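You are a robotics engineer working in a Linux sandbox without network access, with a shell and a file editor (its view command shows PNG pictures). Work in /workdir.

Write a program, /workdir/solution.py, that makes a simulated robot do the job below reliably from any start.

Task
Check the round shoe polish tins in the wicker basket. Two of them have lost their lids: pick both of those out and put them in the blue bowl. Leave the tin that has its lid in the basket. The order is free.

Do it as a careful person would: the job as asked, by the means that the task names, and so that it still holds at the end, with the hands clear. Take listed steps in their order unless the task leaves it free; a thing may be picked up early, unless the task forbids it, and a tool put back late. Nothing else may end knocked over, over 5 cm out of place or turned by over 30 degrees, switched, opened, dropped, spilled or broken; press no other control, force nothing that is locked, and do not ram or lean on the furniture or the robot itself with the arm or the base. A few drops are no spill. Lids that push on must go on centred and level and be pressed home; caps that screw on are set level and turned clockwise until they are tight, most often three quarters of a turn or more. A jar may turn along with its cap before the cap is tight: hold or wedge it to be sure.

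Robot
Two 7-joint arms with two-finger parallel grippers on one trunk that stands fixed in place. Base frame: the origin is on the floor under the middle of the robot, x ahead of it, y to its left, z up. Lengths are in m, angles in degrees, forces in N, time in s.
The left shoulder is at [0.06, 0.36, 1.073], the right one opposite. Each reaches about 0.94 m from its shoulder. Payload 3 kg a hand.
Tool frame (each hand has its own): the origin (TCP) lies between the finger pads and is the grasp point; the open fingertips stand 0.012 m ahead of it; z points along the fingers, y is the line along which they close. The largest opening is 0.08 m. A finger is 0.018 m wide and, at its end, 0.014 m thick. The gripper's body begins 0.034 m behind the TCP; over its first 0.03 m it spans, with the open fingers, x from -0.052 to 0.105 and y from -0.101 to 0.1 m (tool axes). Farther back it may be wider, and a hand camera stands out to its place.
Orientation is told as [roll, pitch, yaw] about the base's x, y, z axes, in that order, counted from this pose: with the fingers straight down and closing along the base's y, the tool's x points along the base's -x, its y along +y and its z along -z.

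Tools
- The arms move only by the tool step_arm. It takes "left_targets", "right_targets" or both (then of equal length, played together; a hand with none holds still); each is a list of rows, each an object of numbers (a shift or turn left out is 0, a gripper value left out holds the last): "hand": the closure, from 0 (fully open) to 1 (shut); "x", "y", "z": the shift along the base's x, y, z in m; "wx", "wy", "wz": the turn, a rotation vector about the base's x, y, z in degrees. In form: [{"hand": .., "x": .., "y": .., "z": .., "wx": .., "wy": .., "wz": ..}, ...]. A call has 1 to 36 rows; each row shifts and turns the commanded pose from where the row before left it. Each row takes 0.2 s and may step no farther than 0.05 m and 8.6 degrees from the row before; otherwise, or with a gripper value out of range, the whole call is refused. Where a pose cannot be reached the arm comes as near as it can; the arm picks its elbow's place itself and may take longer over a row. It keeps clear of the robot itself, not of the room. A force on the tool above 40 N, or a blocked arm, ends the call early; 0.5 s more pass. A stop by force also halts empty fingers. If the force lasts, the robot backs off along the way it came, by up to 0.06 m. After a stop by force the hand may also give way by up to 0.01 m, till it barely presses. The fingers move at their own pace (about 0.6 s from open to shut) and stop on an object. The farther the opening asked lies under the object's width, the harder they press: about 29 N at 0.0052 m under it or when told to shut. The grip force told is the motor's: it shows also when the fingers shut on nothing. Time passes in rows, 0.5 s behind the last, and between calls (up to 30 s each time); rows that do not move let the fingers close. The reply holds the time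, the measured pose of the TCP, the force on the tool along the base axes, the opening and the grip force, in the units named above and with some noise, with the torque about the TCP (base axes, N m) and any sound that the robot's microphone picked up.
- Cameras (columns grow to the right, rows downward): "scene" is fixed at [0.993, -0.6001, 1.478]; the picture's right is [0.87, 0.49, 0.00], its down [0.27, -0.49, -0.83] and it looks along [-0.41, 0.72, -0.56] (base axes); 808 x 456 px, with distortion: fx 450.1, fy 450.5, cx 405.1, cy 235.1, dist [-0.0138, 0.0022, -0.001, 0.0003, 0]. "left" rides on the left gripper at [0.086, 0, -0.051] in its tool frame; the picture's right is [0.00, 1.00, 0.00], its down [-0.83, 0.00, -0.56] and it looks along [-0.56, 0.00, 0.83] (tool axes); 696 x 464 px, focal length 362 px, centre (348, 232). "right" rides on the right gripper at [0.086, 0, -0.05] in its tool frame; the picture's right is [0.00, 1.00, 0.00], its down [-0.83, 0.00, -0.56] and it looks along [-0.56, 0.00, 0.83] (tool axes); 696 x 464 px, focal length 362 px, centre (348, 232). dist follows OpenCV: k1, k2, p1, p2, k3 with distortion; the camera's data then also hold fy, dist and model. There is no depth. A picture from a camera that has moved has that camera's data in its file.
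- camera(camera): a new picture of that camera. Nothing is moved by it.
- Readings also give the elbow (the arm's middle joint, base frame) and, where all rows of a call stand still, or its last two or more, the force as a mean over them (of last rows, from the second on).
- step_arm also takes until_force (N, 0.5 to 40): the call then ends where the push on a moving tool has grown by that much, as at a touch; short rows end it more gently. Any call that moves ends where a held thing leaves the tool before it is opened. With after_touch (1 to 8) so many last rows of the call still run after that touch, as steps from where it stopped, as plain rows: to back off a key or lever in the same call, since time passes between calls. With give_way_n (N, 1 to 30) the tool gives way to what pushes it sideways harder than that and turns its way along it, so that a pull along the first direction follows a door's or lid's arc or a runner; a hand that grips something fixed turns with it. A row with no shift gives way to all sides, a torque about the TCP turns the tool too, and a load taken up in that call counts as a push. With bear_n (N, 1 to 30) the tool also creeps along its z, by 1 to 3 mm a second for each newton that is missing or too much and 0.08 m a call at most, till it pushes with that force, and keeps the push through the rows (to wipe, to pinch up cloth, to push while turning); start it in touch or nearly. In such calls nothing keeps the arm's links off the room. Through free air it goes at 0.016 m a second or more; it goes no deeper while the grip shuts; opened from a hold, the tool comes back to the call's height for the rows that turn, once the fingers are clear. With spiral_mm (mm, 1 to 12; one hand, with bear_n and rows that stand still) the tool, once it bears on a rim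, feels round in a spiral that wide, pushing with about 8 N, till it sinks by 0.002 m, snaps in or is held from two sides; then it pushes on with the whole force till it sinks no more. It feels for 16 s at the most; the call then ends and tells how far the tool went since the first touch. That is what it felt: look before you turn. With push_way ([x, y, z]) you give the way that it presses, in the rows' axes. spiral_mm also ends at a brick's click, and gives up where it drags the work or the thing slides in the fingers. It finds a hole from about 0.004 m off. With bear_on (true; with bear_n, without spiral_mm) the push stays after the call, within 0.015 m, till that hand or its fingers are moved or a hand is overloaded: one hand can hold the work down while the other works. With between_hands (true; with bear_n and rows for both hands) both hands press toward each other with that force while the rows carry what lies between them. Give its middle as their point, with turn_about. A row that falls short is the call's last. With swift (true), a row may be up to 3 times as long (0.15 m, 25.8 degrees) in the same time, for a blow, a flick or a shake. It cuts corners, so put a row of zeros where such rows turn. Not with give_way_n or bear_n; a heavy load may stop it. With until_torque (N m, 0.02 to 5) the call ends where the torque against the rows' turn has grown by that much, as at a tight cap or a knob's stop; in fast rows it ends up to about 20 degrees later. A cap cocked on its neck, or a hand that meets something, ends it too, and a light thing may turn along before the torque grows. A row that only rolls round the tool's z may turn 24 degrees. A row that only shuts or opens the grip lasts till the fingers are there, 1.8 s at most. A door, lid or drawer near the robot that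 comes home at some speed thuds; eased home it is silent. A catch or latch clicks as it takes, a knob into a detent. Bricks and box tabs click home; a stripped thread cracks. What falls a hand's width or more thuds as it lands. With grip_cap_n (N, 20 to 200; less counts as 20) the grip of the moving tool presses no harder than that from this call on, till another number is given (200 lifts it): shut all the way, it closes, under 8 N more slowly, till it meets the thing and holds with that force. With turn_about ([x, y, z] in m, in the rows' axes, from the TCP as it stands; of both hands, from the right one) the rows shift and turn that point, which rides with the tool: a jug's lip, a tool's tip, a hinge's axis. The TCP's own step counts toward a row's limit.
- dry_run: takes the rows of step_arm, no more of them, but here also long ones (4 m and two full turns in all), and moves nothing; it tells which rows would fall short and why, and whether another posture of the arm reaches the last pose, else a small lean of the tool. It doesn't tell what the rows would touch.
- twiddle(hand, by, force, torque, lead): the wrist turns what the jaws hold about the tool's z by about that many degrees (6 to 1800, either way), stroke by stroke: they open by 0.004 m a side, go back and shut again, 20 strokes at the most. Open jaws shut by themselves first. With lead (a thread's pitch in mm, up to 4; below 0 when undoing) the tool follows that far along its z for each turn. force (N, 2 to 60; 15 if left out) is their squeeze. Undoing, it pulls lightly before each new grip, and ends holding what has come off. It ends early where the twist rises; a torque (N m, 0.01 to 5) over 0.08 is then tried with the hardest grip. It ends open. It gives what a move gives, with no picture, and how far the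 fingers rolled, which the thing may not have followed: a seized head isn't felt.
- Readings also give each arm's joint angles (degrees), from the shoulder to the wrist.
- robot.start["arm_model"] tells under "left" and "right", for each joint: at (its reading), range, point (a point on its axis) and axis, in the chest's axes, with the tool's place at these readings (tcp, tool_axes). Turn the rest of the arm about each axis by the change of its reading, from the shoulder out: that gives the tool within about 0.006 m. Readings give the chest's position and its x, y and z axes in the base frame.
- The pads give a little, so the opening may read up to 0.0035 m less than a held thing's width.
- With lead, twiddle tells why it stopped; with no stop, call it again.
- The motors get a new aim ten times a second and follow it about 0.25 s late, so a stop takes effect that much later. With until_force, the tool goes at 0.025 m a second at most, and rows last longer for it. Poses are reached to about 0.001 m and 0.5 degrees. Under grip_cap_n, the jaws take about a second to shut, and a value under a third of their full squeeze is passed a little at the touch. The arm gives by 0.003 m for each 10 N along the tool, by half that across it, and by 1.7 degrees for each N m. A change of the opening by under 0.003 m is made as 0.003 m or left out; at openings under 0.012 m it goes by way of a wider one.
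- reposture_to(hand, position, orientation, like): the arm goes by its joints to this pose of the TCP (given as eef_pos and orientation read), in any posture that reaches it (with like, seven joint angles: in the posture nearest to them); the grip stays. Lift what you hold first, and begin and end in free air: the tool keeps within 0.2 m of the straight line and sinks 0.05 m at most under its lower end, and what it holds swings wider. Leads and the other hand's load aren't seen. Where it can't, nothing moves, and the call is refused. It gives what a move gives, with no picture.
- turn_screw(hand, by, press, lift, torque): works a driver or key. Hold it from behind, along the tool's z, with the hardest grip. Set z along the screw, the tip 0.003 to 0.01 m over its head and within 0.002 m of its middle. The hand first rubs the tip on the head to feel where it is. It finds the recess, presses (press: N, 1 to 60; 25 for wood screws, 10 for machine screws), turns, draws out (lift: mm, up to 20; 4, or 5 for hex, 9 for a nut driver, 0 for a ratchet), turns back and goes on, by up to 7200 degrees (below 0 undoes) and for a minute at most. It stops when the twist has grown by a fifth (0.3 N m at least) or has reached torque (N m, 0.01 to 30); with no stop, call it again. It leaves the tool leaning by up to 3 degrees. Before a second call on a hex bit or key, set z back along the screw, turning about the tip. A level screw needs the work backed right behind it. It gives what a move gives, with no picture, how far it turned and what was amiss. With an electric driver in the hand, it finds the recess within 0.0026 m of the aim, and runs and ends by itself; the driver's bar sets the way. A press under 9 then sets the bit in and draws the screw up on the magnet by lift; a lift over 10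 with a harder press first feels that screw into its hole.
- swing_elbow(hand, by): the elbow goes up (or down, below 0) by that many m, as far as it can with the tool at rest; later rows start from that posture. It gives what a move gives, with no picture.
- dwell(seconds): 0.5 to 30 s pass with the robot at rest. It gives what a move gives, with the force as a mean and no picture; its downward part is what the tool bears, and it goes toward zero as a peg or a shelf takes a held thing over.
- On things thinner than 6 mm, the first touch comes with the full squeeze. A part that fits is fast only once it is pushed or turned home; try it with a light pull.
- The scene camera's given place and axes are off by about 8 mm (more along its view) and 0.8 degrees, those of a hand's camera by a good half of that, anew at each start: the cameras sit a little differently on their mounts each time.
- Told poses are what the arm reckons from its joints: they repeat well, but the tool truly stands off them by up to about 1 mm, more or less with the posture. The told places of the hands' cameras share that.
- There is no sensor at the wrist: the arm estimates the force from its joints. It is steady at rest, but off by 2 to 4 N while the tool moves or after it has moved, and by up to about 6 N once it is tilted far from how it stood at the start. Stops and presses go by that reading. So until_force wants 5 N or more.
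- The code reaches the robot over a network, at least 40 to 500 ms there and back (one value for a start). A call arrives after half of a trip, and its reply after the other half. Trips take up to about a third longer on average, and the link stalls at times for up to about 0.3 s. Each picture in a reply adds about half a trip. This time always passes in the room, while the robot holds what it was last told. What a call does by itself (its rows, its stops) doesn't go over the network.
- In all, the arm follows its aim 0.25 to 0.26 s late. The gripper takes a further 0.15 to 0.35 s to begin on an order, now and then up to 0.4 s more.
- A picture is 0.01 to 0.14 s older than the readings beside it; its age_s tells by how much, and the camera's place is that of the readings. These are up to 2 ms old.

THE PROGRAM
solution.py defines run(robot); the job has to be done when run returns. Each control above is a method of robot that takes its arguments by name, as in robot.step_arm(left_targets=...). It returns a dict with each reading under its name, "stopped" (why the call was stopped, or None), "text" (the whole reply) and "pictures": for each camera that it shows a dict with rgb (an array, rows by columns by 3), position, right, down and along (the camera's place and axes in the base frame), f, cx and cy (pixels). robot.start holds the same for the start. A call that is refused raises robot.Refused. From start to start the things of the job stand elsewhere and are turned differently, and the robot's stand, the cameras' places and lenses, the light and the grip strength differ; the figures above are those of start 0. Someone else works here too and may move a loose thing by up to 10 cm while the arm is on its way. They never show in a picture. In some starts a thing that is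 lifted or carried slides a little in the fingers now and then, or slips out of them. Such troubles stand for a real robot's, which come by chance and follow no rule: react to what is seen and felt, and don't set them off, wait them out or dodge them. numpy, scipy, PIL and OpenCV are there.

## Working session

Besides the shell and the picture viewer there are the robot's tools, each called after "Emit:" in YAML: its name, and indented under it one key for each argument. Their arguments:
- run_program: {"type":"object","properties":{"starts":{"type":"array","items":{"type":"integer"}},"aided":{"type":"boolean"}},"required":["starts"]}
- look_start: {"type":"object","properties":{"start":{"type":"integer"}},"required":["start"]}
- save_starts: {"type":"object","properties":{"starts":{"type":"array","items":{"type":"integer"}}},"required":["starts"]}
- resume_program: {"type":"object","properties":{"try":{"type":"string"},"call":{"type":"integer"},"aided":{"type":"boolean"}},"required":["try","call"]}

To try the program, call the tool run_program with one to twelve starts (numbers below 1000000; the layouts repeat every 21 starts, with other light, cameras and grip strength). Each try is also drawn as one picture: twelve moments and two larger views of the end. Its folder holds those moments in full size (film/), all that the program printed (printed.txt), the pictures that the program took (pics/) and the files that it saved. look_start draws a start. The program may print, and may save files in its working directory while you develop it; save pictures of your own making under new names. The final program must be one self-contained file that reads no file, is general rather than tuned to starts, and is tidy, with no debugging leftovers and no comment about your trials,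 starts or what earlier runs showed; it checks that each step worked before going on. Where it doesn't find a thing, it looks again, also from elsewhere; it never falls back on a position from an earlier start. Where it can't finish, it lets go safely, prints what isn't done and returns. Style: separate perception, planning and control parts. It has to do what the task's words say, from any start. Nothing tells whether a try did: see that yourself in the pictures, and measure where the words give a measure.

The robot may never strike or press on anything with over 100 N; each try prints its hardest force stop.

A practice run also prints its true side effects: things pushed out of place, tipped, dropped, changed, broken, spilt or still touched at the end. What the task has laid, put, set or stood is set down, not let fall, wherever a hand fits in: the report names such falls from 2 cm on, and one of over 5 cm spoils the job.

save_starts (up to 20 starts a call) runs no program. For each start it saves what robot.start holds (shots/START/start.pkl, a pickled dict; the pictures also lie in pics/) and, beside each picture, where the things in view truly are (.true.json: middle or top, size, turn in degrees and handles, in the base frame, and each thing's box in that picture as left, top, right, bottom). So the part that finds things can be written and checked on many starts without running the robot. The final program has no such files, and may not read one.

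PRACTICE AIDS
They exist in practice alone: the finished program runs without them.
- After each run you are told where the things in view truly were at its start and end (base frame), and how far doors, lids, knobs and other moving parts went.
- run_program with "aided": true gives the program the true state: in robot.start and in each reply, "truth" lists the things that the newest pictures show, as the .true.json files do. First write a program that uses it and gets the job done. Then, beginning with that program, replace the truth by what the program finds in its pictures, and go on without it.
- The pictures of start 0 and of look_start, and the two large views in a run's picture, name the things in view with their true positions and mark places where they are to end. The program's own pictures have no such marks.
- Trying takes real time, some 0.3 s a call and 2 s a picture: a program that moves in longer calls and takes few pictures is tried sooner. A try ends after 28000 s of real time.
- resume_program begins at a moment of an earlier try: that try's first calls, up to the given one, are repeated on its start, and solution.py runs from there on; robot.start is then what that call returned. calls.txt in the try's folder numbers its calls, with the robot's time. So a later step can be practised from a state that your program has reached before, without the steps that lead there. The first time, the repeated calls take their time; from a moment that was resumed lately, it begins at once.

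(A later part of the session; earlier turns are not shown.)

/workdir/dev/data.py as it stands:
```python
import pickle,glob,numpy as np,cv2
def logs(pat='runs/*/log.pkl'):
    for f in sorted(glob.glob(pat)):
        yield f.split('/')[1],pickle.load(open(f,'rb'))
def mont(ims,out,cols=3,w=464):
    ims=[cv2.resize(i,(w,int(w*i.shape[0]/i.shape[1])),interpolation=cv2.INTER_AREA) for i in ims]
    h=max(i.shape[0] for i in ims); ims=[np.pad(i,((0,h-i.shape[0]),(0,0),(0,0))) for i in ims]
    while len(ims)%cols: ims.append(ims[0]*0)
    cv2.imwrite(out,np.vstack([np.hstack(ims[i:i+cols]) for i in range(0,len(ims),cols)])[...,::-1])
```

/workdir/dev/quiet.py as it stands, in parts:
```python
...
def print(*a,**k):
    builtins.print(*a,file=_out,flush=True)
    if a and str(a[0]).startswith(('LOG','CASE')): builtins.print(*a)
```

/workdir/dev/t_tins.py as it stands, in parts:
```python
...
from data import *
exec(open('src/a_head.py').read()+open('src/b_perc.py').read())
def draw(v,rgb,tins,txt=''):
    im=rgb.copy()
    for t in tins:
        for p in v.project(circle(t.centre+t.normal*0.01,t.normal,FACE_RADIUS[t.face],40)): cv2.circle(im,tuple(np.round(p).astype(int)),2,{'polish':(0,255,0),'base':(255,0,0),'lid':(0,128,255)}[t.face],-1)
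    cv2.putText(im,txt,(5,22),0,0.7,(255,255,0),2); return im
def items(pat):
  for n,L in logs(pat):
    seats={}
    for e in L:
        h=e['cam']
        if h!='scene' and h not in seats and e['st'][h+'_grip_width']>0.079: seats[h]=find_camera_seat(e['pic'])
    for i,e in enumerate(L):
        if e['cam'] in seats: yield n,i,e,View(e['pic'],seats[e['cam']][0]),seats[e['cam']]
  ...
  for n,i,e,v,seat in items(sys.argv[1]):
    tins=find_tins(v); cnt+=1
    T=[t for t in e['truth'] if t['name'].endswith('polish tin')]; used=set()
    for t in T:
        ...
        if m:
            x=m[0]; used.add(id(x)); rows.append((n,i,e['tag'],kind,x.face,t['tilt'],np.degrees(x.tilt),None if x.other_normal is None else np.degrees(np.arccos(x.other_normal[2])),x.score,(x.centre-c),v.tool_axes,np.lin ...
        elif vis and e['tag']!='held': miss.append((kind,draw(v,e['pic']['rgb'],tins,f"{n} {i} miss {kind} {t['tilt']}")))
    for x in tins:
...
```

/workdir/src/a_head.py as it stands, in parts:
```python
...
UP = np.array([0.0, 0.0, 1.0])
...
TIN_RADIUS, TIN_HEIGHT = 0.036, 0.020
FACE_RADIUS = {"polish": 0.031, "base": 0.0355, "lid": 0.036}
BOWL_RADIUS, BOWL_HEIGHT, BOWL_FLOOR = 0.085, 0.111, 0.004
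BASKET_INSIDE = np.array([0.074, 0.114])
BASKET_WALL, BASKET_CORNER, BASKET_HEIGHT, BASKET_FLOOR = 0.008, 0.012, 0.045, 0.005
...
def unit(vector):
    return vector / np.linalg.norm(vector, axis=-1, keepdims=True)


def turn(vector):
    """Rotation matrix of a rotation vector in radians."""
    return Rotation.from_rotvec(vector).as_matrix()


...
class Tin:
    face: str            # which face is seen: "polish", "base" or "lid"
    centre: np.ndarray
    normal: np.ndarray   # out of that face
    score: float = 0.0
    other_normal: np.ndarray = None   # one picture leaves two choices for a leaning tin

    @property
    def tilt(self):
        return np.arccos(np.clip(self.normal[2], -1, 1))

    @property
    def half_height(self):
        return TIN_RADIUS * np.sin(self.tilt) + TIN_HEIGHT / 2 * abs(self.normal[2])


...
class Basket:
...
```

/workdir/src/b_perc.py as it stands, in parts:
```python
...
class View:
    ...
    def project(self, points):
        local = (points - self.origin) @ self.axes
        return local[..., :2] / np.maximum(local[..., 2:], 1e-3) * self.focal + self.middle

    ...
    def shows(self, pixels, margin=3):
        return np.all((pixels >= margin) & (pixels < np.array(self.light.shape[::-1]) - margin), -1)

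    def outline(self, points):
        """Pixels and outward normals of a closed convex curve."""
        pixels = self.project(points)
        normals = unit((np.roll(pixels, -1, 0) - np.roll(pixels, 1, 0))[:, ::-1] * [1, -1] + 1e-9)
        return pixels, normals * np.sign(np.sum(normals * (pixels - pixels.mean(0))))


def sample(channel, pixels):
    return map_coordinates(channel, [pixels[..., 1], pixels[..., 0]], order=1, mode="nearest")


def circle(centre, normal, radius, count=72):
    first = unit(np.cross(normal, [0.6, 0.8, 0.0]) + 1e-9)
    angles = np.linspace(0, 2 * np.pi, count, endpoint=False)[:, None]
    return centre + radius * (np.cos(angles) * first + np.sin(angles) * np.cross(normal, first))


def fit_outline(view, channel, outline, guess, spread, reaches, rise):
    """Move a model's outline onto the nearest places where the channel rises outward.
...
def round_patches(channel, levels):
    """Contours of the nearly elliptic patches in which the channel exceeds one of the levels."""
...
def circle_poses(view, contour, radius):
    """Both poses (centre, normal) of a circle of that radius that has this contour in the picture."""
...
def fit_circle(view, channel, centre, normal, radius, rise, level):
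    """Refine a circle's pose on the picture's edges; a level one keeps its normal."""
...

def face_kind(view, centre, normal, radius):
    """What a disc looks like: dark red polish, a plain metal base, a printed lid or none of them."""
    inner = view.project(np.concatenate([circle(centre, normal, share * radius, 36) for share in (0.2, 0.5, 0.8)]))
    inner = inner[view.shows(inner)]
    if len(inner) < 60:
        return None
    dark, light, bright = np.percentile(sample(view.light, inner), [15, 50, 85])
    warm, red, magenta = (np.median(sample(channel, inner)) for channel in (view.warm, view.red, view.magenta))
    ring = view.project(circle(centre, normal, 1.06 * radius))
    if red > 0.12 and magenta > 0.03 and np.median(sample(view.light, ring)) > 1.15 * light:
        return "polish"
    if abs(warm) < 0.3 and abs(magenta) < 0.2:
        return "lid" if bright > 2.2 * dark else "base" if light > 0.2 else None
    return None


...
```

View /tmp/m.png

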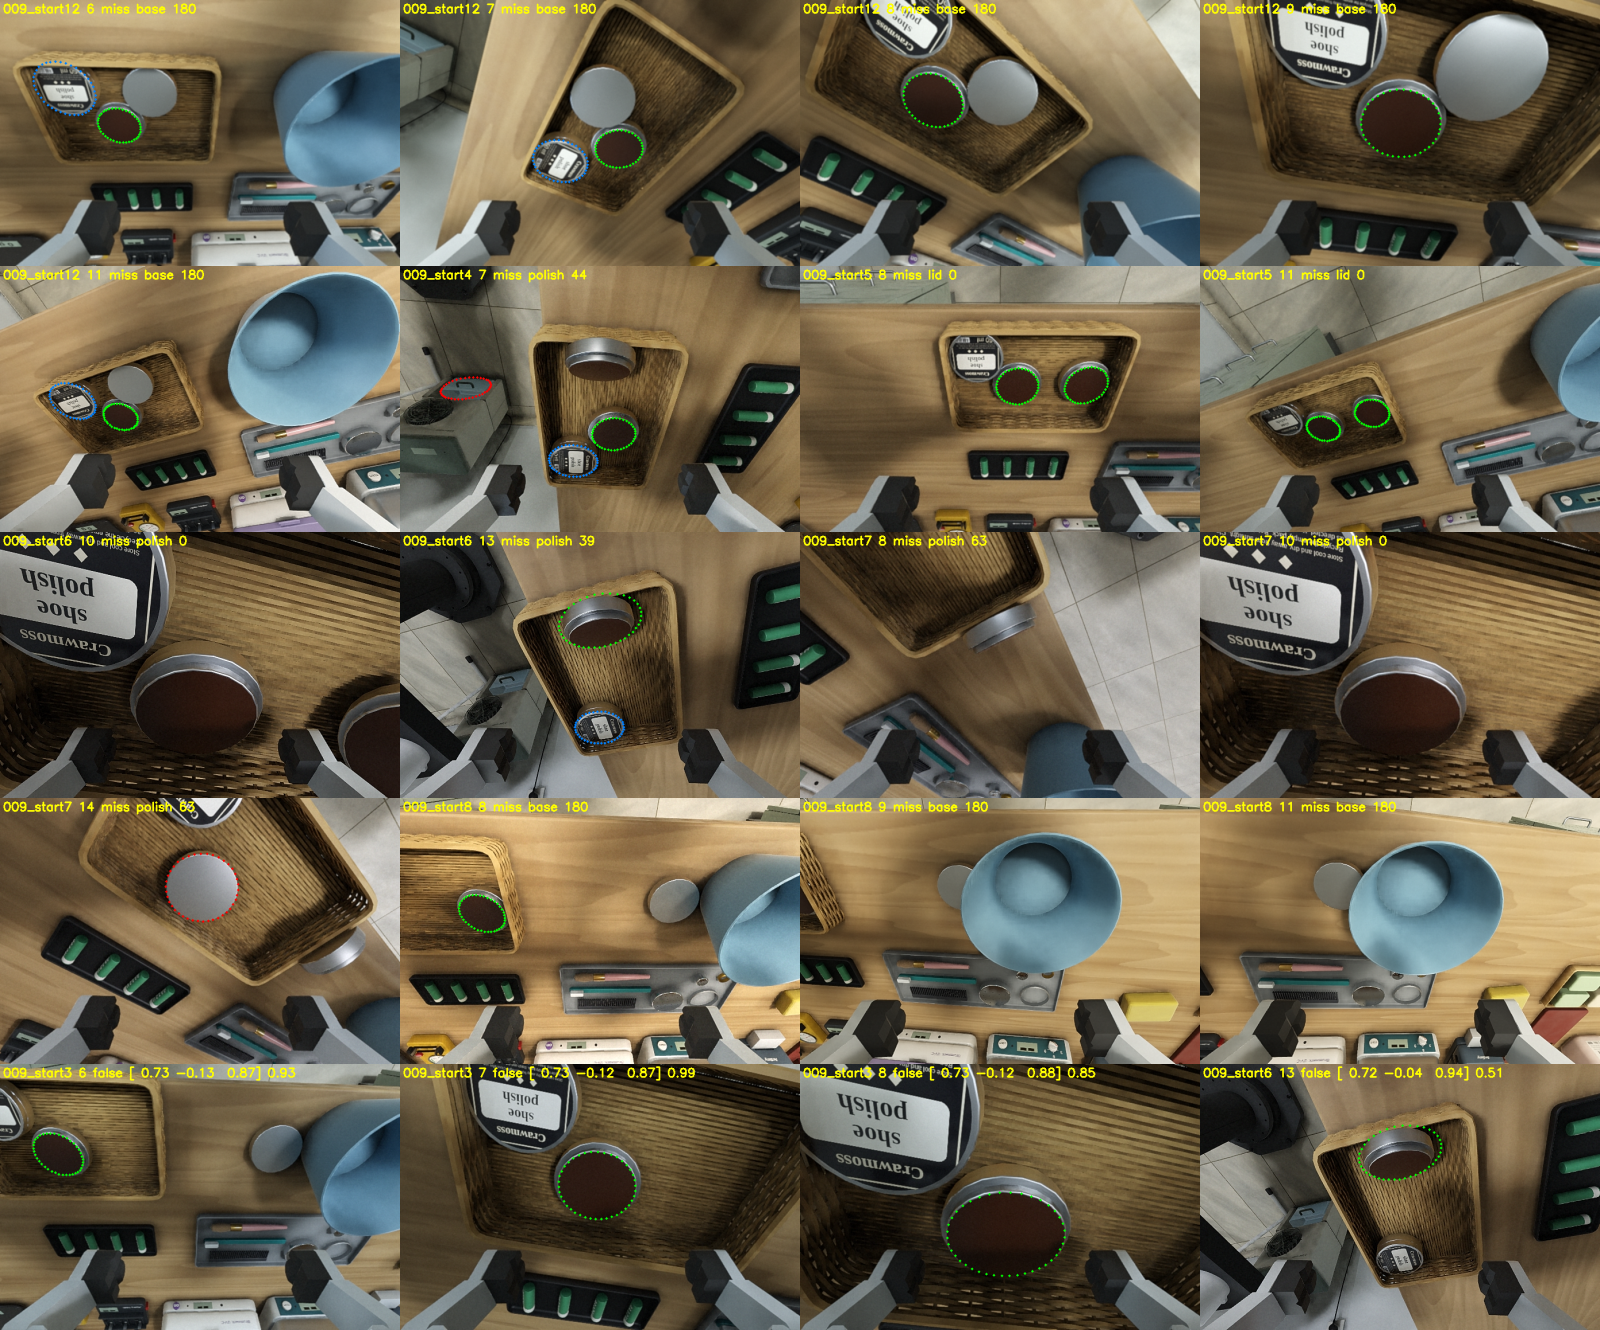

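```bash
cd /workdir; cat >> dev/data.py <<'E'
import json,os
def starts():
    for s in sorted(int(x.split('/')[-1]) for x in glob.glob('shots/*')):
        d=pickle.load(open(f'shots/{s}/start.pkl','rb'))
        yield f's{s}',[dict(cam=h,tag='start',pic=d['pictures'][h],st=d,truth=json.load(open(f'shots/{s}/pics/000_{h}.true.json'))['things']) for h in('left','right')]
_logs=logs
def logs(pat='runs/*/log.pkl'):
    if pat=='all':
        yield from _logs(); yield from starts()
    elif pat=='starts': yield from starts()
    else: yield from _logs(pat)
E
python3 - <<'E'
import sys; sys.path.insert(0,'dev')
from t_tins import *
S={}
for n,i,e,v,seat in items('all'):
    for t in e['truth'] or []:
        if not (t['name'].endswith('polish tin') or t['name']=='shower rose') or t['tilt'] not in(0,180): continue
        kind='rose' if t['name'][0]=='s' else 'lid' if t['name'].startswith('black') else 'polish' if t['tilt']<90 else 'base'
        c=np.array(t['centre'])+[0,0,0.01]; r=FACE_RADIUS.get(kind,0.034)
        px=v.project(circle(c,UP,0.036))
        if not v.shows(px).all() or ((px[:,1]>335)&(abs(px[:,0]-348)>135)).any() or e['tag'] in('held','offer','pre','pre2','at','taken','in','down','open'): continue
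        inner=v.project(np.concatenate([circle(c,UP,s*r,36) for s in(.2,.5,.8)]))
        d,l,b=np.percentile(sample(v.light,inner),[15,50,85])
        ring=np.max([sample(v.light,v.project(circle(c,UP,s*r))) for s in(1.03,1.08,1.13)],0)
        S.setdefault(kind,[]).append([*(np.median(sample(ch,inner)) for ch in(v.warm,v.red,v.magenta)),l,b/d,np.median(ring)/l,np.median(sample(v.warm,v.project(circle(c,UP,1.2*r))))-np.median(sample(v.warm,inner))])
np.set_printoptions(precision=2,suppress=True,linewidth=150)
print('warm red magenta light b/d ring dwarm')
for k,a in S.items(): print(k,len(a)); print(np.percentile(a,[0,2,10,50,90,98,100],axis=0))
E
```

```text
warm red magenta light b/d ring dwarm
polish 339
[[-0.5  -0.34 -0.18  0.07  1.03  0.96 -1.06]
 [ 0.11  0.09  0.05  0.08  1.07  1.16 -0.42]
 [ 0.38  0.25  0.11  0.09  1.09  1.97 -0.2 ]
 [ 0.59  0.38  0.16  0.12  1.16  2.38 -0.04]
 [ 0.73  0.46  0.2   0.16  1.39  3.06  0.15]
 [ 0.79  0.49  0.22  0.22  2.46  3.36  0.2 ]
 [ 0.9   0.54  0.28  0.79  6.21  4.76  0.29]]
lid 82
[[-0.06 -0.06 -0.09  0.31  3.19  0.37  0.51]
 [-0.06 -0.06 -0.07  0.32  3.24  0.39  0.54]
 [-0.02 -0.04 -0.06  0.37  3.46  0.5   0.56]
 [ 0.04  0.   -0.03  0.48  4.29  0.66  0.59]
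 [ 0.09  0.03 -0.    0.63  5.28  0.85  0.62]
 [ 0.15  0.07  0.01  0.69  6.57  0.95  0.66]
 [ 0.16  0.08  0.02  0.76  6.95  1.    0.72]]
rose 22
[[-0.12 -0.07 -0.09  0.07  1.09  0.98 -0.44]
 [-0.12 -0.06 -0.09  0.07  1.09  1.   -0.43]
 [-0.09 -0.05 -0.08  0.19  1.12  1.06 -0.17]
 [ 0.07  0.   -0.05  0.27  1.25  1.54 -0.13]
 [ 0.37  0.16  0.02  0.3   1.75  1.71  0.04]
 [ 0.55  0.35  0.16  0.38  1.98  2.15  0.06]
 [ 0.56  0.35  0.16  0.41  2.09  2.43  0.06]]
base 17
[[-0.08 -0.06 -0.1   0.36  1.04  0.51  0.48]
 [-0.07 -0.06 -0.1   0.37  1.05  0.53  0.48]
 [-0.05 -0.05 -0.09  0.4   1.1   0.58  0.5 ]
 [-0.01 -0.02 -0.06  0.46  1.21  0.73  0.62]
 [ 0.09  0.01 -0.    0.51  1.49  0.98  0.69]
 [ 0.1   0.01 -0.    0.52  1.59  1.02  0.71]
 [ 0.11  0.01  0.    0.53  1.63  1.02  0.71]]
```

```bash
cd /workdir; python3 - <<'E'
s=open('src/b_perc.py').read()
a=s.index('def face_kind(')
s=s[:a]+'''def level_votes(view, channel, middle, span, shapes, soft):
    """For each level outline and each place on the plane through middle: how well the channel rises across it.

    Returns the places and one map of votes for each shape.
    """
    cell = 0.002
    steps = np.arange(-span, span, cell / 2)
    places = middle + np.stack([*np.meshgrid(steps, steps, indexing="ij"), np.zeros((len(steps),) * 2)], -1)
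    pixels = view.project(places).astype(np.float32)
    flat = cv2.GaussianBlur(cv2.remap(channel, pixels, None, cv2.INTER_LINEAR, borderMode=cv2.BORDER_REPLICATE),
                            (0, 0), 1.5)[::2, ::2]
    slope = np.stack(np.gradient(flat))
    slope *= view.shows(pixels[::2, ::2]) / (np.linalg.norm(slope, axis=0) + soft)
    maps = []
    for shape in shapes:
        normals = unit(np.cross(np.roll(shape, -1, 0) - np.roll(shape, 1, 0), UP))
        size = int(np.abs(shape).max() / cell) + 2
        kernels = np.zeros((2 * size + 1, 2 * size + 1, 2), np.float32)
        np.add.at(kernels, tuple((np.round(shape[:, :2] / cell).astype(int) + size).T), normals[:, :2] / len(shape))
        maps.append(sum(cv2.filter2D(slope[k], -1, kernels[..., k], borderType=cv2.BORDER_CONSTANT) for k in (0, 1)))
    return places[::2, ::2], np.array(maps)


def level_circles(view, channel, height, radius, soft, least):
    """Centres of level circles of that radius at that height, best first."""
    middle = np.append((view.origin + 0.3 * view.axes[:, 2])[:2], height)
    places, (votes,) = level_votes(view, channel, middle, 0.4, [circle(np.zeros(3), UP, radius, 240)], soft)
    peaks = (votes > least) & (votes == cv2.dilate(votes, np.ones((15, 15), np.uint8)))
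    return places[peaks][np.argsort(-votes[peaks])[:8]]


def face_kind(view, centre, normal, radius):
    """What a disc looks like: dark red polish, a plain metal base, a printed lid or none of them."""
    inner = view.project(np.concatenate([circle(centre, normal, share * radius, 36) for share in (0.2, 0.5, 0.8)]))
    inner = inner[view.shows(inner)]
    if len(inner) < 60:
        return None
    dark, light, bright = np.percentile(sample(view.light, inner), [15, 50, 85])
    warm, red, magenta = (np.median(sample(channel, inner)) for channel in (view.warm, view.red, view.magenta))
    rings = view.project(np.array([circle(centre, normal, share * radius) for share in (1.03, 1.08, 1.2)]))
    if red > 0.1 and magenta > 0.04:
        return "polish" if np.median(sample(view.light, rings[:2]).max(0)) > 1.15 * light else None
    if abs(warm) < 0.3 and abs(magenta) < 0.2 and np.median(sample(view.warm, rings[2])) > warm + 0.2:
        return "lid" if bright > 2.4 * dark else "base" if light > 0.15 else None
    return None


def read_tin(view, face, centre, normal=None):
    """The tin with a face at about this pose (level, if no normal is given), if the picture bears that out."""
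    radius = FACE_RADIUS[face]
    channel, rise = (view.light - 0.2 * view.red, 0.01) if face == "polish" else (view.warm, 0.03)
    level, other = normal is None, None
    normal = UP if level else normal
    if face_kind(view, centre, normal, radius) != face:
        return None
    centre, normal, support = fit_circle(view, channel, centre, normal, radius, rise, level)
    if not level:
        poses = sorted(circle_poses(view, view.project(circle(centre, normal, radius)), radius),
                       key=lambda pose: -pose[1][2])
        if not poses or poses[0][1][2] > np.cos(np.radians(9)):
            return poses and read_tin(view, face, poses[0][0])
        (centre, normal), other = poses[0], (poses[1][0] - poses[1][1] * TIN_HEIGHT / 2, poses[1][1])
    if support < (0.5 if level else 0.7) or face_kind(view, centre, normal, radius) != face:
        return None
    return Tin(face, centre - normal * TIN_HEIGHT / 2, normal, support, other)


def find_tins(view, table):
    """All tins that the picture shows on or near the table, best supported first."""
    top = table + TIN_HEIGHT + BASKET_FLOOR / 2
    found = [read_tin(view, "polish", centre)
             for centre in level_circles(view, -view.magenta, top, FACE_RADIUS["polish"], 0.03, 0.2)]
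    found += [read_tin(view, face, centre) for centre in level_circles(view, view.warm, top, TIN_RADIUS, 0.05, 0.2)
              for face in ("base", "lid")]
    for channel, levels, face in ((view.magenta, np.arange(-0.1, 0.35, 0.05), "polish"),
                                  (-np.log(view.light + 0.02), np.arange(0.7, 2.5, 0.2), "polish"),
                                  (-view.warm, np.arange(-0.5, 0.15, 0.1), "base")):
        for contour in round_patches(channel, levels):
            pose = next(circle_poses(view, contour, FACE_RADIUS[face]), None)
            found.append(pose and read_tin(view, face, *pose))
    tins = []
    for tin in sorted(filter(None, found), key=lambda tin: -tin.score):
        ray = unit(tin.centre - view.origin)
        if (-0.005 < tin.centre[2] - table < 0.07
                and all(np.linalg.norm(np.cross(kept.centre - view.origin, ray)) > 0.02 for kept in tins)):
            tins.append(tin)
    return tins


def find_bowl(view, heights):
    """Middle of the blue bowl's rim, sought at these heights, or None."""
    best, best_support = None, 0.4
    for height in heights:
        for centre in level_circles(view, view.warm, height, BOWL_RADIUS, 0.03, 0.15)[:3]:
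            inner = view.project(circle(centre, UP, 0.85 * BOWL_RADIUS))
            inner = inner[view.shows(inner)]
            if len(inner) > 30 and np.median(sample(view.warm, inner)) < -0.2:
                rim, _, support = fit_circle(view, view.warm, centre, UP, BOWL_RADIUS, 0.02, True)
                if support > best_support and abs(rim[2] - height) < 0.025:
                    best, best_support = rim, support
    return best


def basket_outline(x, y, z, yaw):
    """Inner edge of the basket's rim, anticlockwise."""
    angles = np.linspace(0, np.pi / 2, 4)[:, None]
    bend = BASKET_CORNER * np.hstack([np.cos(angles), np.sin(angles)]) + BASKET_INSIDE - BASKET_CORNER
    quarter = np.vstack([np.linspace([BASKET_INSIDE[0], 0], bend[0], 22)[1:-1], bend,
                         np.linspace(bend[-1], [0, BASKET_INSIDE[1]], 14)[1:-1]])
    half = np.vstack([quarter, quarter[::-1] * [-1, 1]])
    return np.pad(np.vstack([half, -half]), ((0, 0), (0, 1))) @ turn(yaw * UP).T + [x, y, z]


def find_basket(view, near, table, yaws=np.radians(np.arange(-90, 90, 2))):
    """The basket around that point, from the step between its shaded wall and its pale rim, or None."""
    shade = np.log(view.light + 0.05)
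    middle = np.append(near[:2], table + BASKET_HEIGHT)
    places, votes = level_votes(view, shade, middle, 0.26, [basket_outline(0, 0, 0, yaw) for yaw in yaws], 0.08)
    which, *place = np.unravel_index(votes.argmax(), votes.shape)
    values, support = fit_outline(view, shade, lambda v: view.outline(basket_outline(*v)),
                                  [*places[tuple(place)], yaws[which]], [0.005, 0.005, 0.0003, 0.03], (5, 3, 3), 0.03)
    return Basket(values[:3], values[3]) if votes.max() > 0.2 and support > 0.3 else None


'''
open('src/b_perc.py','w').write(s)
s=open('src/a_head.py').read()
s=s.replace('other_normal: np.ndarray = None   # one picture leaves two choices for a leaning tin','other_pose: tuple = None   # one picture leaves two choices of (centre, normal) for a leaning tin')
s=s.replace('"base": 0.0355, "lid": 0.036','"base": 0.036, "lid": 0.0368')
open('src/a_head.py','w').write(s)
s=open('dev/t_tins.py').read()
s=s.replace('find_tins(v)','find_tins(v,0.86)').replace('None if x.other_normal is None else np.degrees(np.arccos(x.other_normal[2]))','None if x.other_pose is None else np.degrees(np.arccos(x.other_pose[1][2]))')
s=s.replace("elif vis and e['tag']!='held'","elif vis and e['tag'] not in('held','offer','pre','pre2','at','taken','in','down','open') and c[2]<0.91").replace("for t in e['truth'] if","for t in e['truth'] or [] if")
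open('dev/t_tins.py','w').write(s)
E
python3 dev/t_tins.py all; python3 - <<'E'
import sys; sys.path.insert(0,'/workdir/dev')
from data import *
rows,miss,false=pickle.load(open('/tmp/res.pkl','rb'))
mont([m[1] for m in miss][:30],'/tmp/m.png',5,330); mont(false[:20],'/tmp/f.png',5,330)
E
```

```text
pics 451 s/pic 0.28640703351428926 hits 549 miss {'polish': 27, 'base': 0, 'lid': 14} false 19
polish 0 49 tool err med [-0.38 -0.09 -0.97] sd [0.68 0.68 0.51] max [2.2 1.7 2.2] score [0.51 0.76]
polish 0.14 130 tool err med [-0.99 -0.32  0.08] sd [1.15 0.68 0.82] max [3.8 2.2 2.2] score [0.6  0.99]
polish 0.22 85 tool err med [-1.7  -0.38  2.57] sd [1.58 1.4  1.24] max [6.4 5.2 6.2] score [0.75 0.99]
polish 0.3 143 tool err med [-5.79 -2.28  7.21] sd [3.4  5.06 4.36] max [16.4 15.  15.5] score [0.61 0.96]
base 0 1 tool err med [ 0.45  2.42 -0.64] sd [0. 0. 0.] max [0.4 2.4 0.6] score [0.5 0.5]
base 0.14 1 tool err med [ 1.09  1.52 -1.59] sd [0. 0. 0.] max [1.1 1.5 1.6] score [0.69 0.69]
base 0.22 6 tool err med [ 1.95  0.34 -3.11] sd [1.23 0.96 1.67] max [4.4 1.5 5.6] score [0.68 0.92]
base 0.3 10 tool err med [ 3.18  0.91 -4.52] sd [1.6  1.98 3.43] max [ 5.7  4.1 11.2] score [0.63 0.94]
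lid 0 3 tool err med [-0.16 -1.11 -2.31] sd [0.49 0.3  0.39] max [0.9 1.4 2.9] score [0.5  0.51]
lid 0.14 5 tool err med [ 0.34 -1.27 -2.05] sd [0.84 0.39 0.81] max [1.6 2.  2.5] score [0.51 0.53]
lid 0.22 48 tool err med [-1.17 -1.26 -0.15] sd [3.21 2.01 2.43] max [10.8  6.   6.1] score [0.5  0.64]
lid 0.3 44 tool err med [-0.37 -0.77 -1.49] sd [2.01 1.54 2.13] max [4.7 4.1 6. ] score [0.57 0.66]
wrong face [('005_start51', 3, 'polish', 'base'), ('005_start51', 4, 'polish', 'base')]
flat as tilted []
tilted [(42, 42, 64, 6), (42, 42, 94, 4), (42, 24, 43, 6), (36, 36, 65, 4), (36, 36, 81, 3), (36, 25, 36, 5), (36, 36, 87, 6), (44, 43, 70, 3), (44, 22, 43, 5), (44, 44, 59, 1), (44, 44, 93, 4), (45, 44, 69, 3), (45, 45, 95, 2), (45, 22, 45, 6), (45, 45, 62, 0), (39, 38, 75, 3), (39, 39, 88, 1), (39, 18, 37, 4), (39, 38, 94, 8), (63, 63, 75, 4), (63, 27, 62, 11), (63, 52, 63, 15)]
```

View /tmp/m.png

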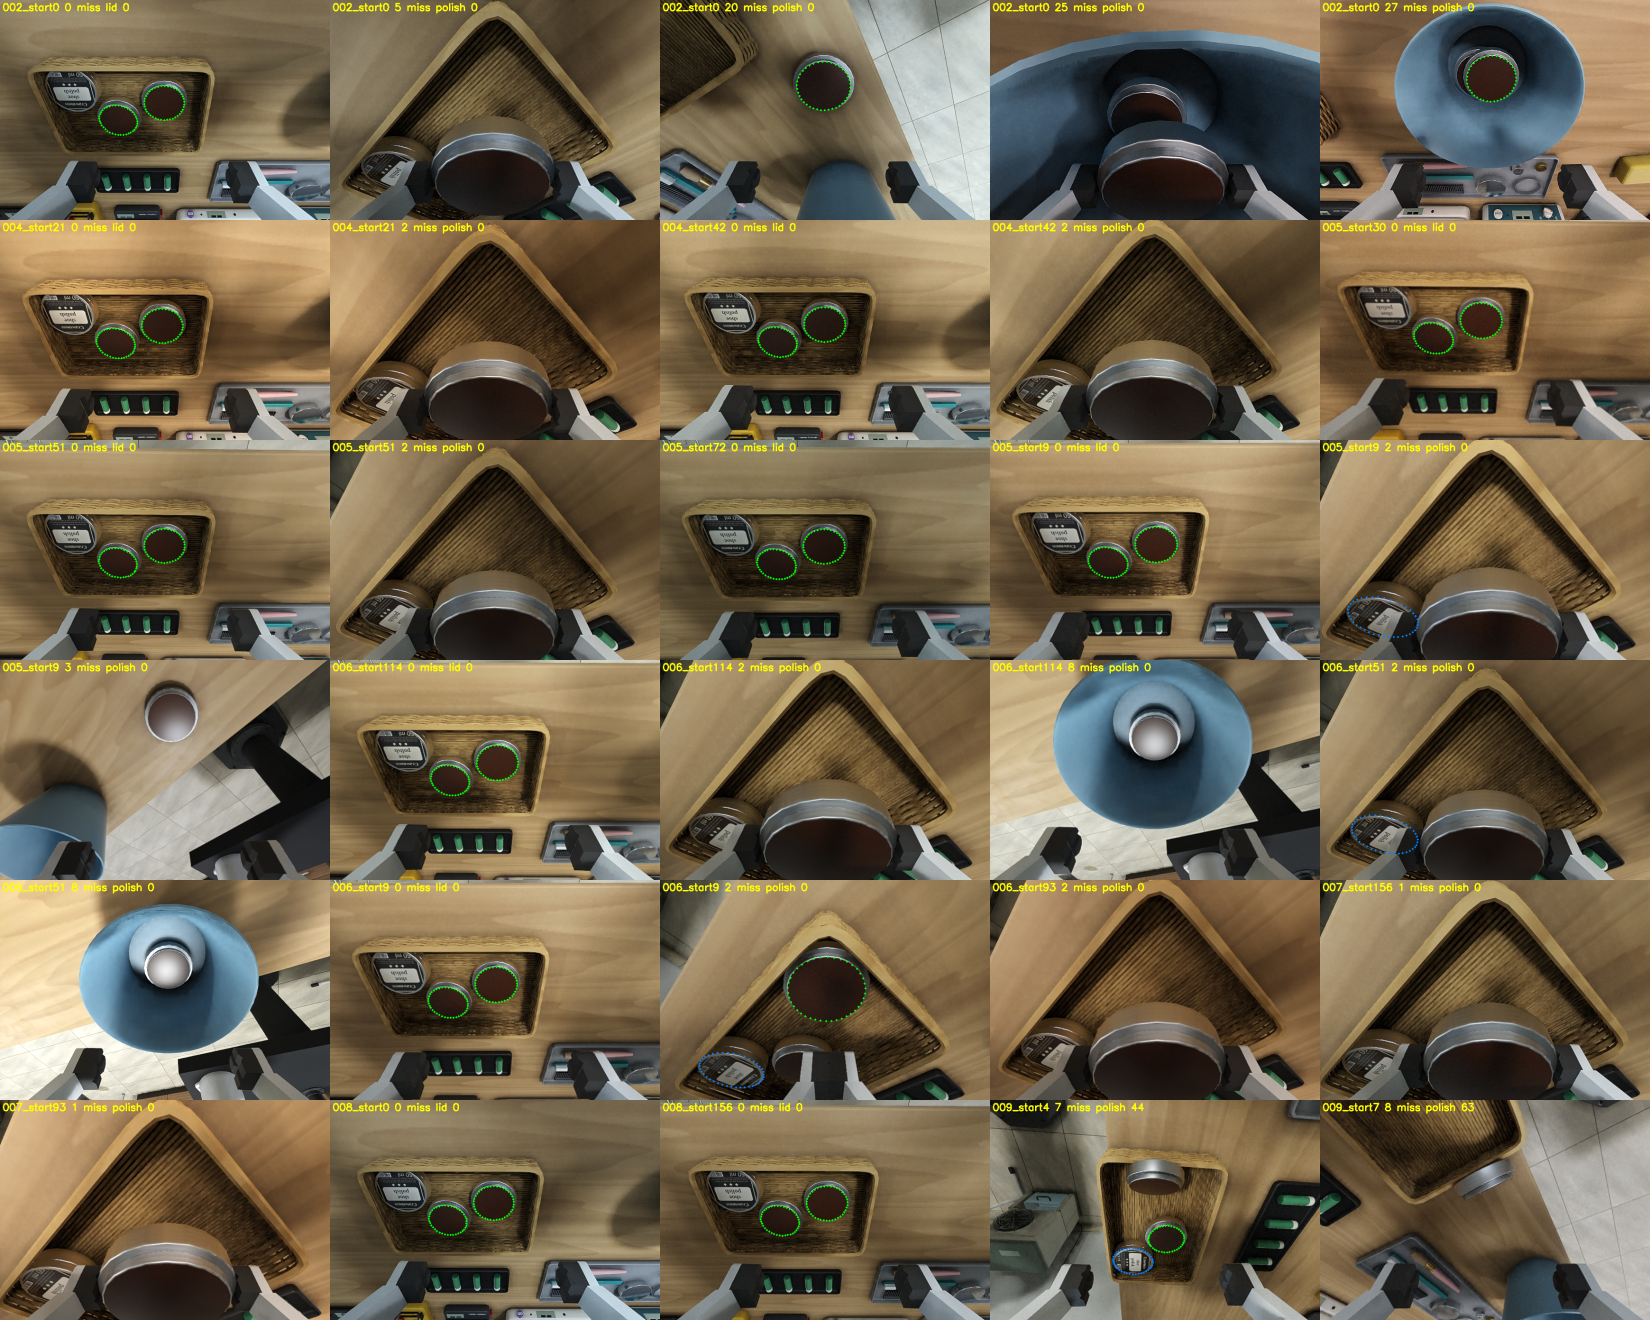

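```bash
cd /workdir; sed -i 's/if support < (0.5 if level else 0.7) or/if support < (0.7 if not level else 0.35 if face == "lid" else 0.5) or/' src/b_perc.py; cat > dev/t_bb.py <<'E'
import sys; sys.path.insert(0,'dev')
from t_tins import *
B=[];K=[];bad=[];A=[];Y=[];t0=time.time()
for n,i,e,v,seat in items('all'):
    for t in e['truth'] or []:
        c=np.array(t['centre'])
        if t['name']=='drip bowl':
            rim=np.array([c[0],c[1],0.971]); f=v.shows(v.project(circle(rim,UP,0.085))).mean()
            if f<0.55: continue
            r=find_bowl(v,[0.971])
            if r is None or np.linalg.norm(r-rim)>0.006: bad.append(draw(v,e['pic']['rgb'],[],f'{n} {i} bowl {f:.2f} {None if r is None else np.round((r-rim)*1e3)}'))
            if r is not None: B.append([*(r-rim)*1e3,np.linalg.norm(rim-v.origin)*1e3,f])
        if t['name']=='welcome basket' and e['tag'] in('over','after','mid','start') and i<9:
            rim=np.array([c[0],c[1],0.905]); f=v.shows(v.project(basket_outline(*rim,0))).mean()
            if f<0.6: continue
            r=find_basket(v,rim+[0.03,0.04,0],0.86)
            if r is None or np.linalg.norm(r.rim-rim)>0.004 or abs(r.yaw)>0.03: bad.append(draw(v,e['pic']['rgb'],[],f'{n} {i} bask {f:.2f} {None if r is None else np.round((r.rim-rim)*1e3)}'))
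            if r is not None: K.append([*(r.rim-rim)*1e3,np.degrees(r.yaw)])
np.set_printoptions(precision=2,suppress=True,linewidth=150)
print(time.time()-t0,len(B),len(K),len(bad)); print(np.percentile(B,[0,5,25,50,75,95,100],axis=0)); print(np.percentile(K,[0,5,25,50,75,95,100],axis=0))
if bad: mont(bad[:20],'/tmp/m.png',5,330)
E
python3 dev/t_bb.py &
python3 - <<'E'
import sys; sys.path.insert(0,'dev')
from t_tins import *
A=[];Y=[]
for n,i,e,v,seat in items('runs/00[4-9]*/log.pkl'):
    if e['tag'] not in('over','hover','mid','after'): continue
    for t in e['truth'] or []:
        c=np.array(t['centre'])
        if t['name'].startswith('brown') and t['tilt']==0 and c[2]<0.88:
            x=read_tin(v,'polish',c+[0,0,0.01]); d=np.linalg.norm(c+[0,0,.01]-v.origin)
            if x and x.score>0.6 and d<0.33:
                r=unit(c+[0,0,.01]-v.origin)@v.tool_axes; w=0.1/d
                A.append(w*np.column_stack([np.eye(3),r*d,r*d*d])); Y.append(w*((x.centre-c)@v.tool_axes))
A=np.vstack(A);Y=np.hstack(Y); p=np.linalg.lstsq(A,Y,rcond=None)[0]; print(len(Y)//3,p[:3]*1e3,p[3:], 'px bias',p[4]*0.031*361.6,'res',(Y-A@p).reshape(-1,3).std(0)*1e3)
E
wait
```

```text
232 [ 0.52246536 -0.17104793 -1.83761198] [0.00250339 0.06961825] px bias 0.7803927895725582 res [0.51816656 0.3878335  0.3960396 ]
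87.10684370994568 67 86 37
[[ -3.58  -3.58 -11.35 119.82   0.61]
 [ -2.59  -2.03  -5.31 138.96   0.7 ]
 [ -0.82  -1.2   -2.01 159.13   0.9 ]
 [ -0.11  -0.04  -0.71 243.78   1.  ]
 [  1.88   0.8    0.05 400.     1.  ]
 [  6.93   6.88   1.21 566.56   1.  ]
 [ 13.58  11.15   2.68 627.81   1.  ]]
[[ -5.88  -4.12  -2.04 -89.06]
 [ -4.    -1.95  -1.64  -0.78]
 [ -2.22  -0.39  -0.84  -0.33]
 [ -1.6    0.54  -0.56  -0.11]
 [ -0.28   1.75  -0.25   0.05]
 [  0.53   4.29  -0.12   0.27]
 [ 97.8   41.33   0.06   0.65]]
```

View /tmp/m.png

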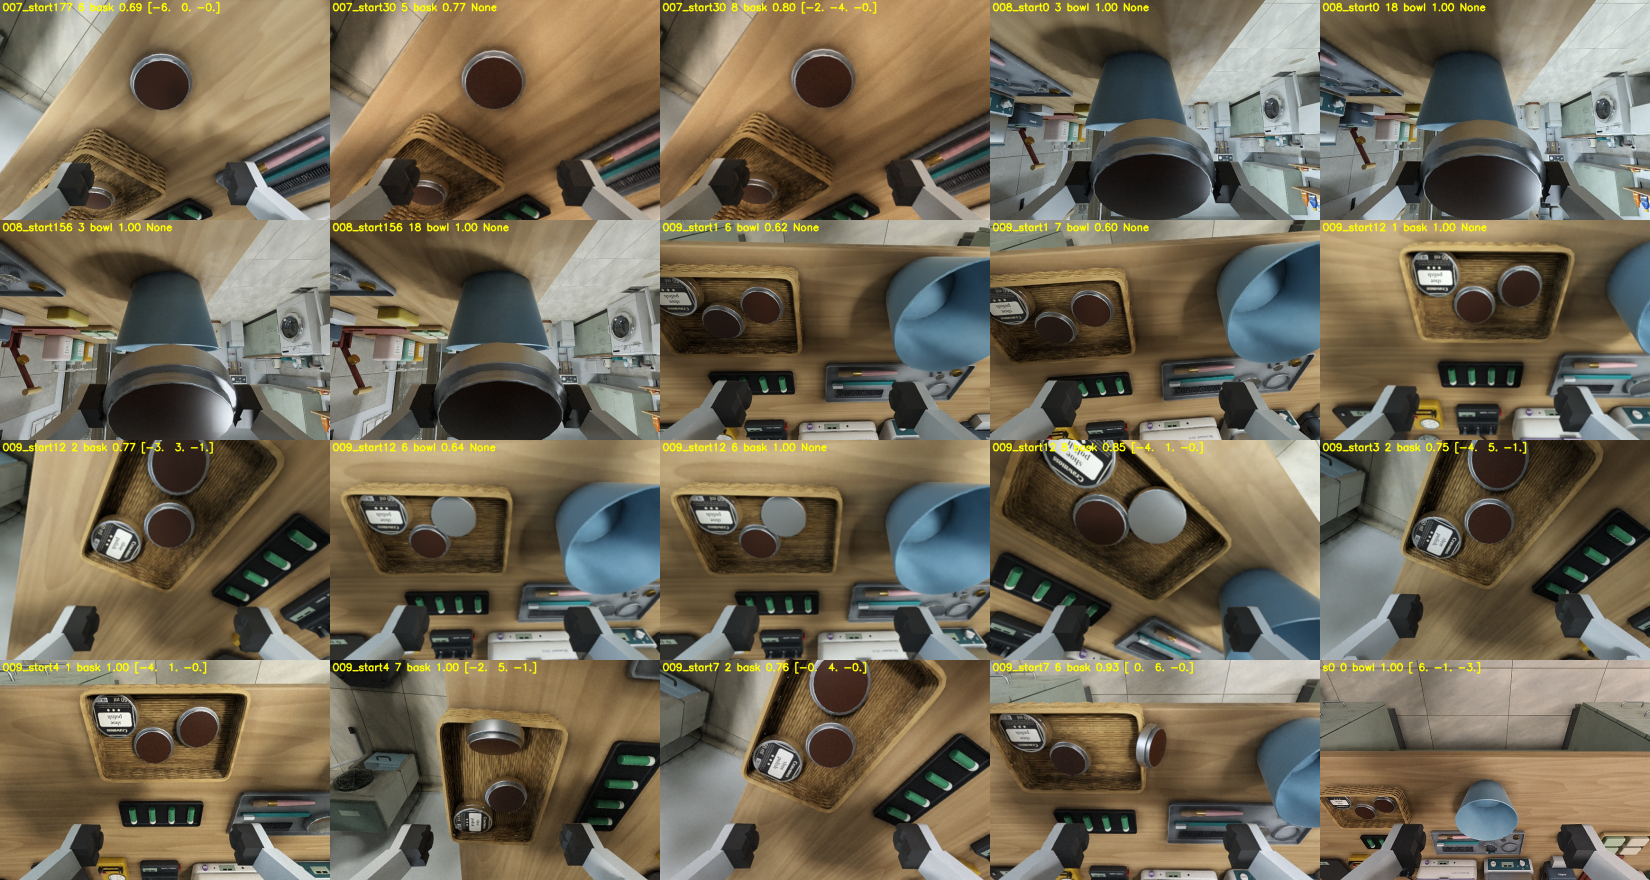

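```bash
cd /workdir; python3 - <<'E'
import sys; sys.path.insert(0,'dev')
from t_tins import *
A=[];Y=[];ims=[]
for n,i,e,v,seat in items('runs/00[2-9]*/log.pkl'):
    for t in e['truth'] or []:
        c=np.array(t['centre']); x=None
        if t['name']=='drip bowl':
            c=np.array([c[0],c[1],0.971]); 
            if v.shows(v.project(circle(c,UP,0.085))).mean()>0.75:
                r,_,s=fit_circle(v,v.warm,c,UP,0.085,0.02,True)
                if s>0.55: x=r
            d=np.linalg.norm(c-v.origin)
            if x is not None and d<0.4:
                r=unit(c-v.origin)@v.tool_axes; w=0.1/d
                A.append(w*np.column_stack([np.eye(3),r*d])); Y.append(w*((x-c)@v.tool_axes))
        if t['name']=='welcome basket' and (n,i) in [('009_start12',1),('009_start4',1),('009_start3',2),('009_start4',7)]:
            g=np.stack([*np.meshgrid(np.arange(-.1,.1,.0005),np.arange(-.14,.14,.0005),indexing='ij'),np.zeros((400,560))],-1)+[c[0],c[1],0.905]
            im=cv2.remap(e['pic']['rgb'],v.project(g).astype(np.float32),None,cv2.INTER_CUBIC)
            for p in basket_outline(0,0,0,0): cv2.circle(im,(int((p[1]+.14)/.0005),int((p[0]+.1)/.0005)),1,(255,0,0),-1)
            for sx in(-1,1):
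              for sy in(-1,1): cv2.circle(im,(int((sy*.12+.14)/.0005),int((sx*.08+.1)/.0005)),2,(0,0,255),-1)
            ims.append(im)
A=np.vstack(A);Y=np.hstack(Y); p=np.linalg.lstsq(A,Y,rcond=None)[0]; print(len(Y)//3,p[:3]*1e3,p[3:],'res',(Y-A@p).reshape(-1,3).std(0)*1e3)
mont(ims,'/tmp/m.png',2,640)
E
```

```text
31 [-0.29225323  0.01546156  1.11405198] [-0.00454128] res [0.46078945 0.58564654 0.32165056]
```

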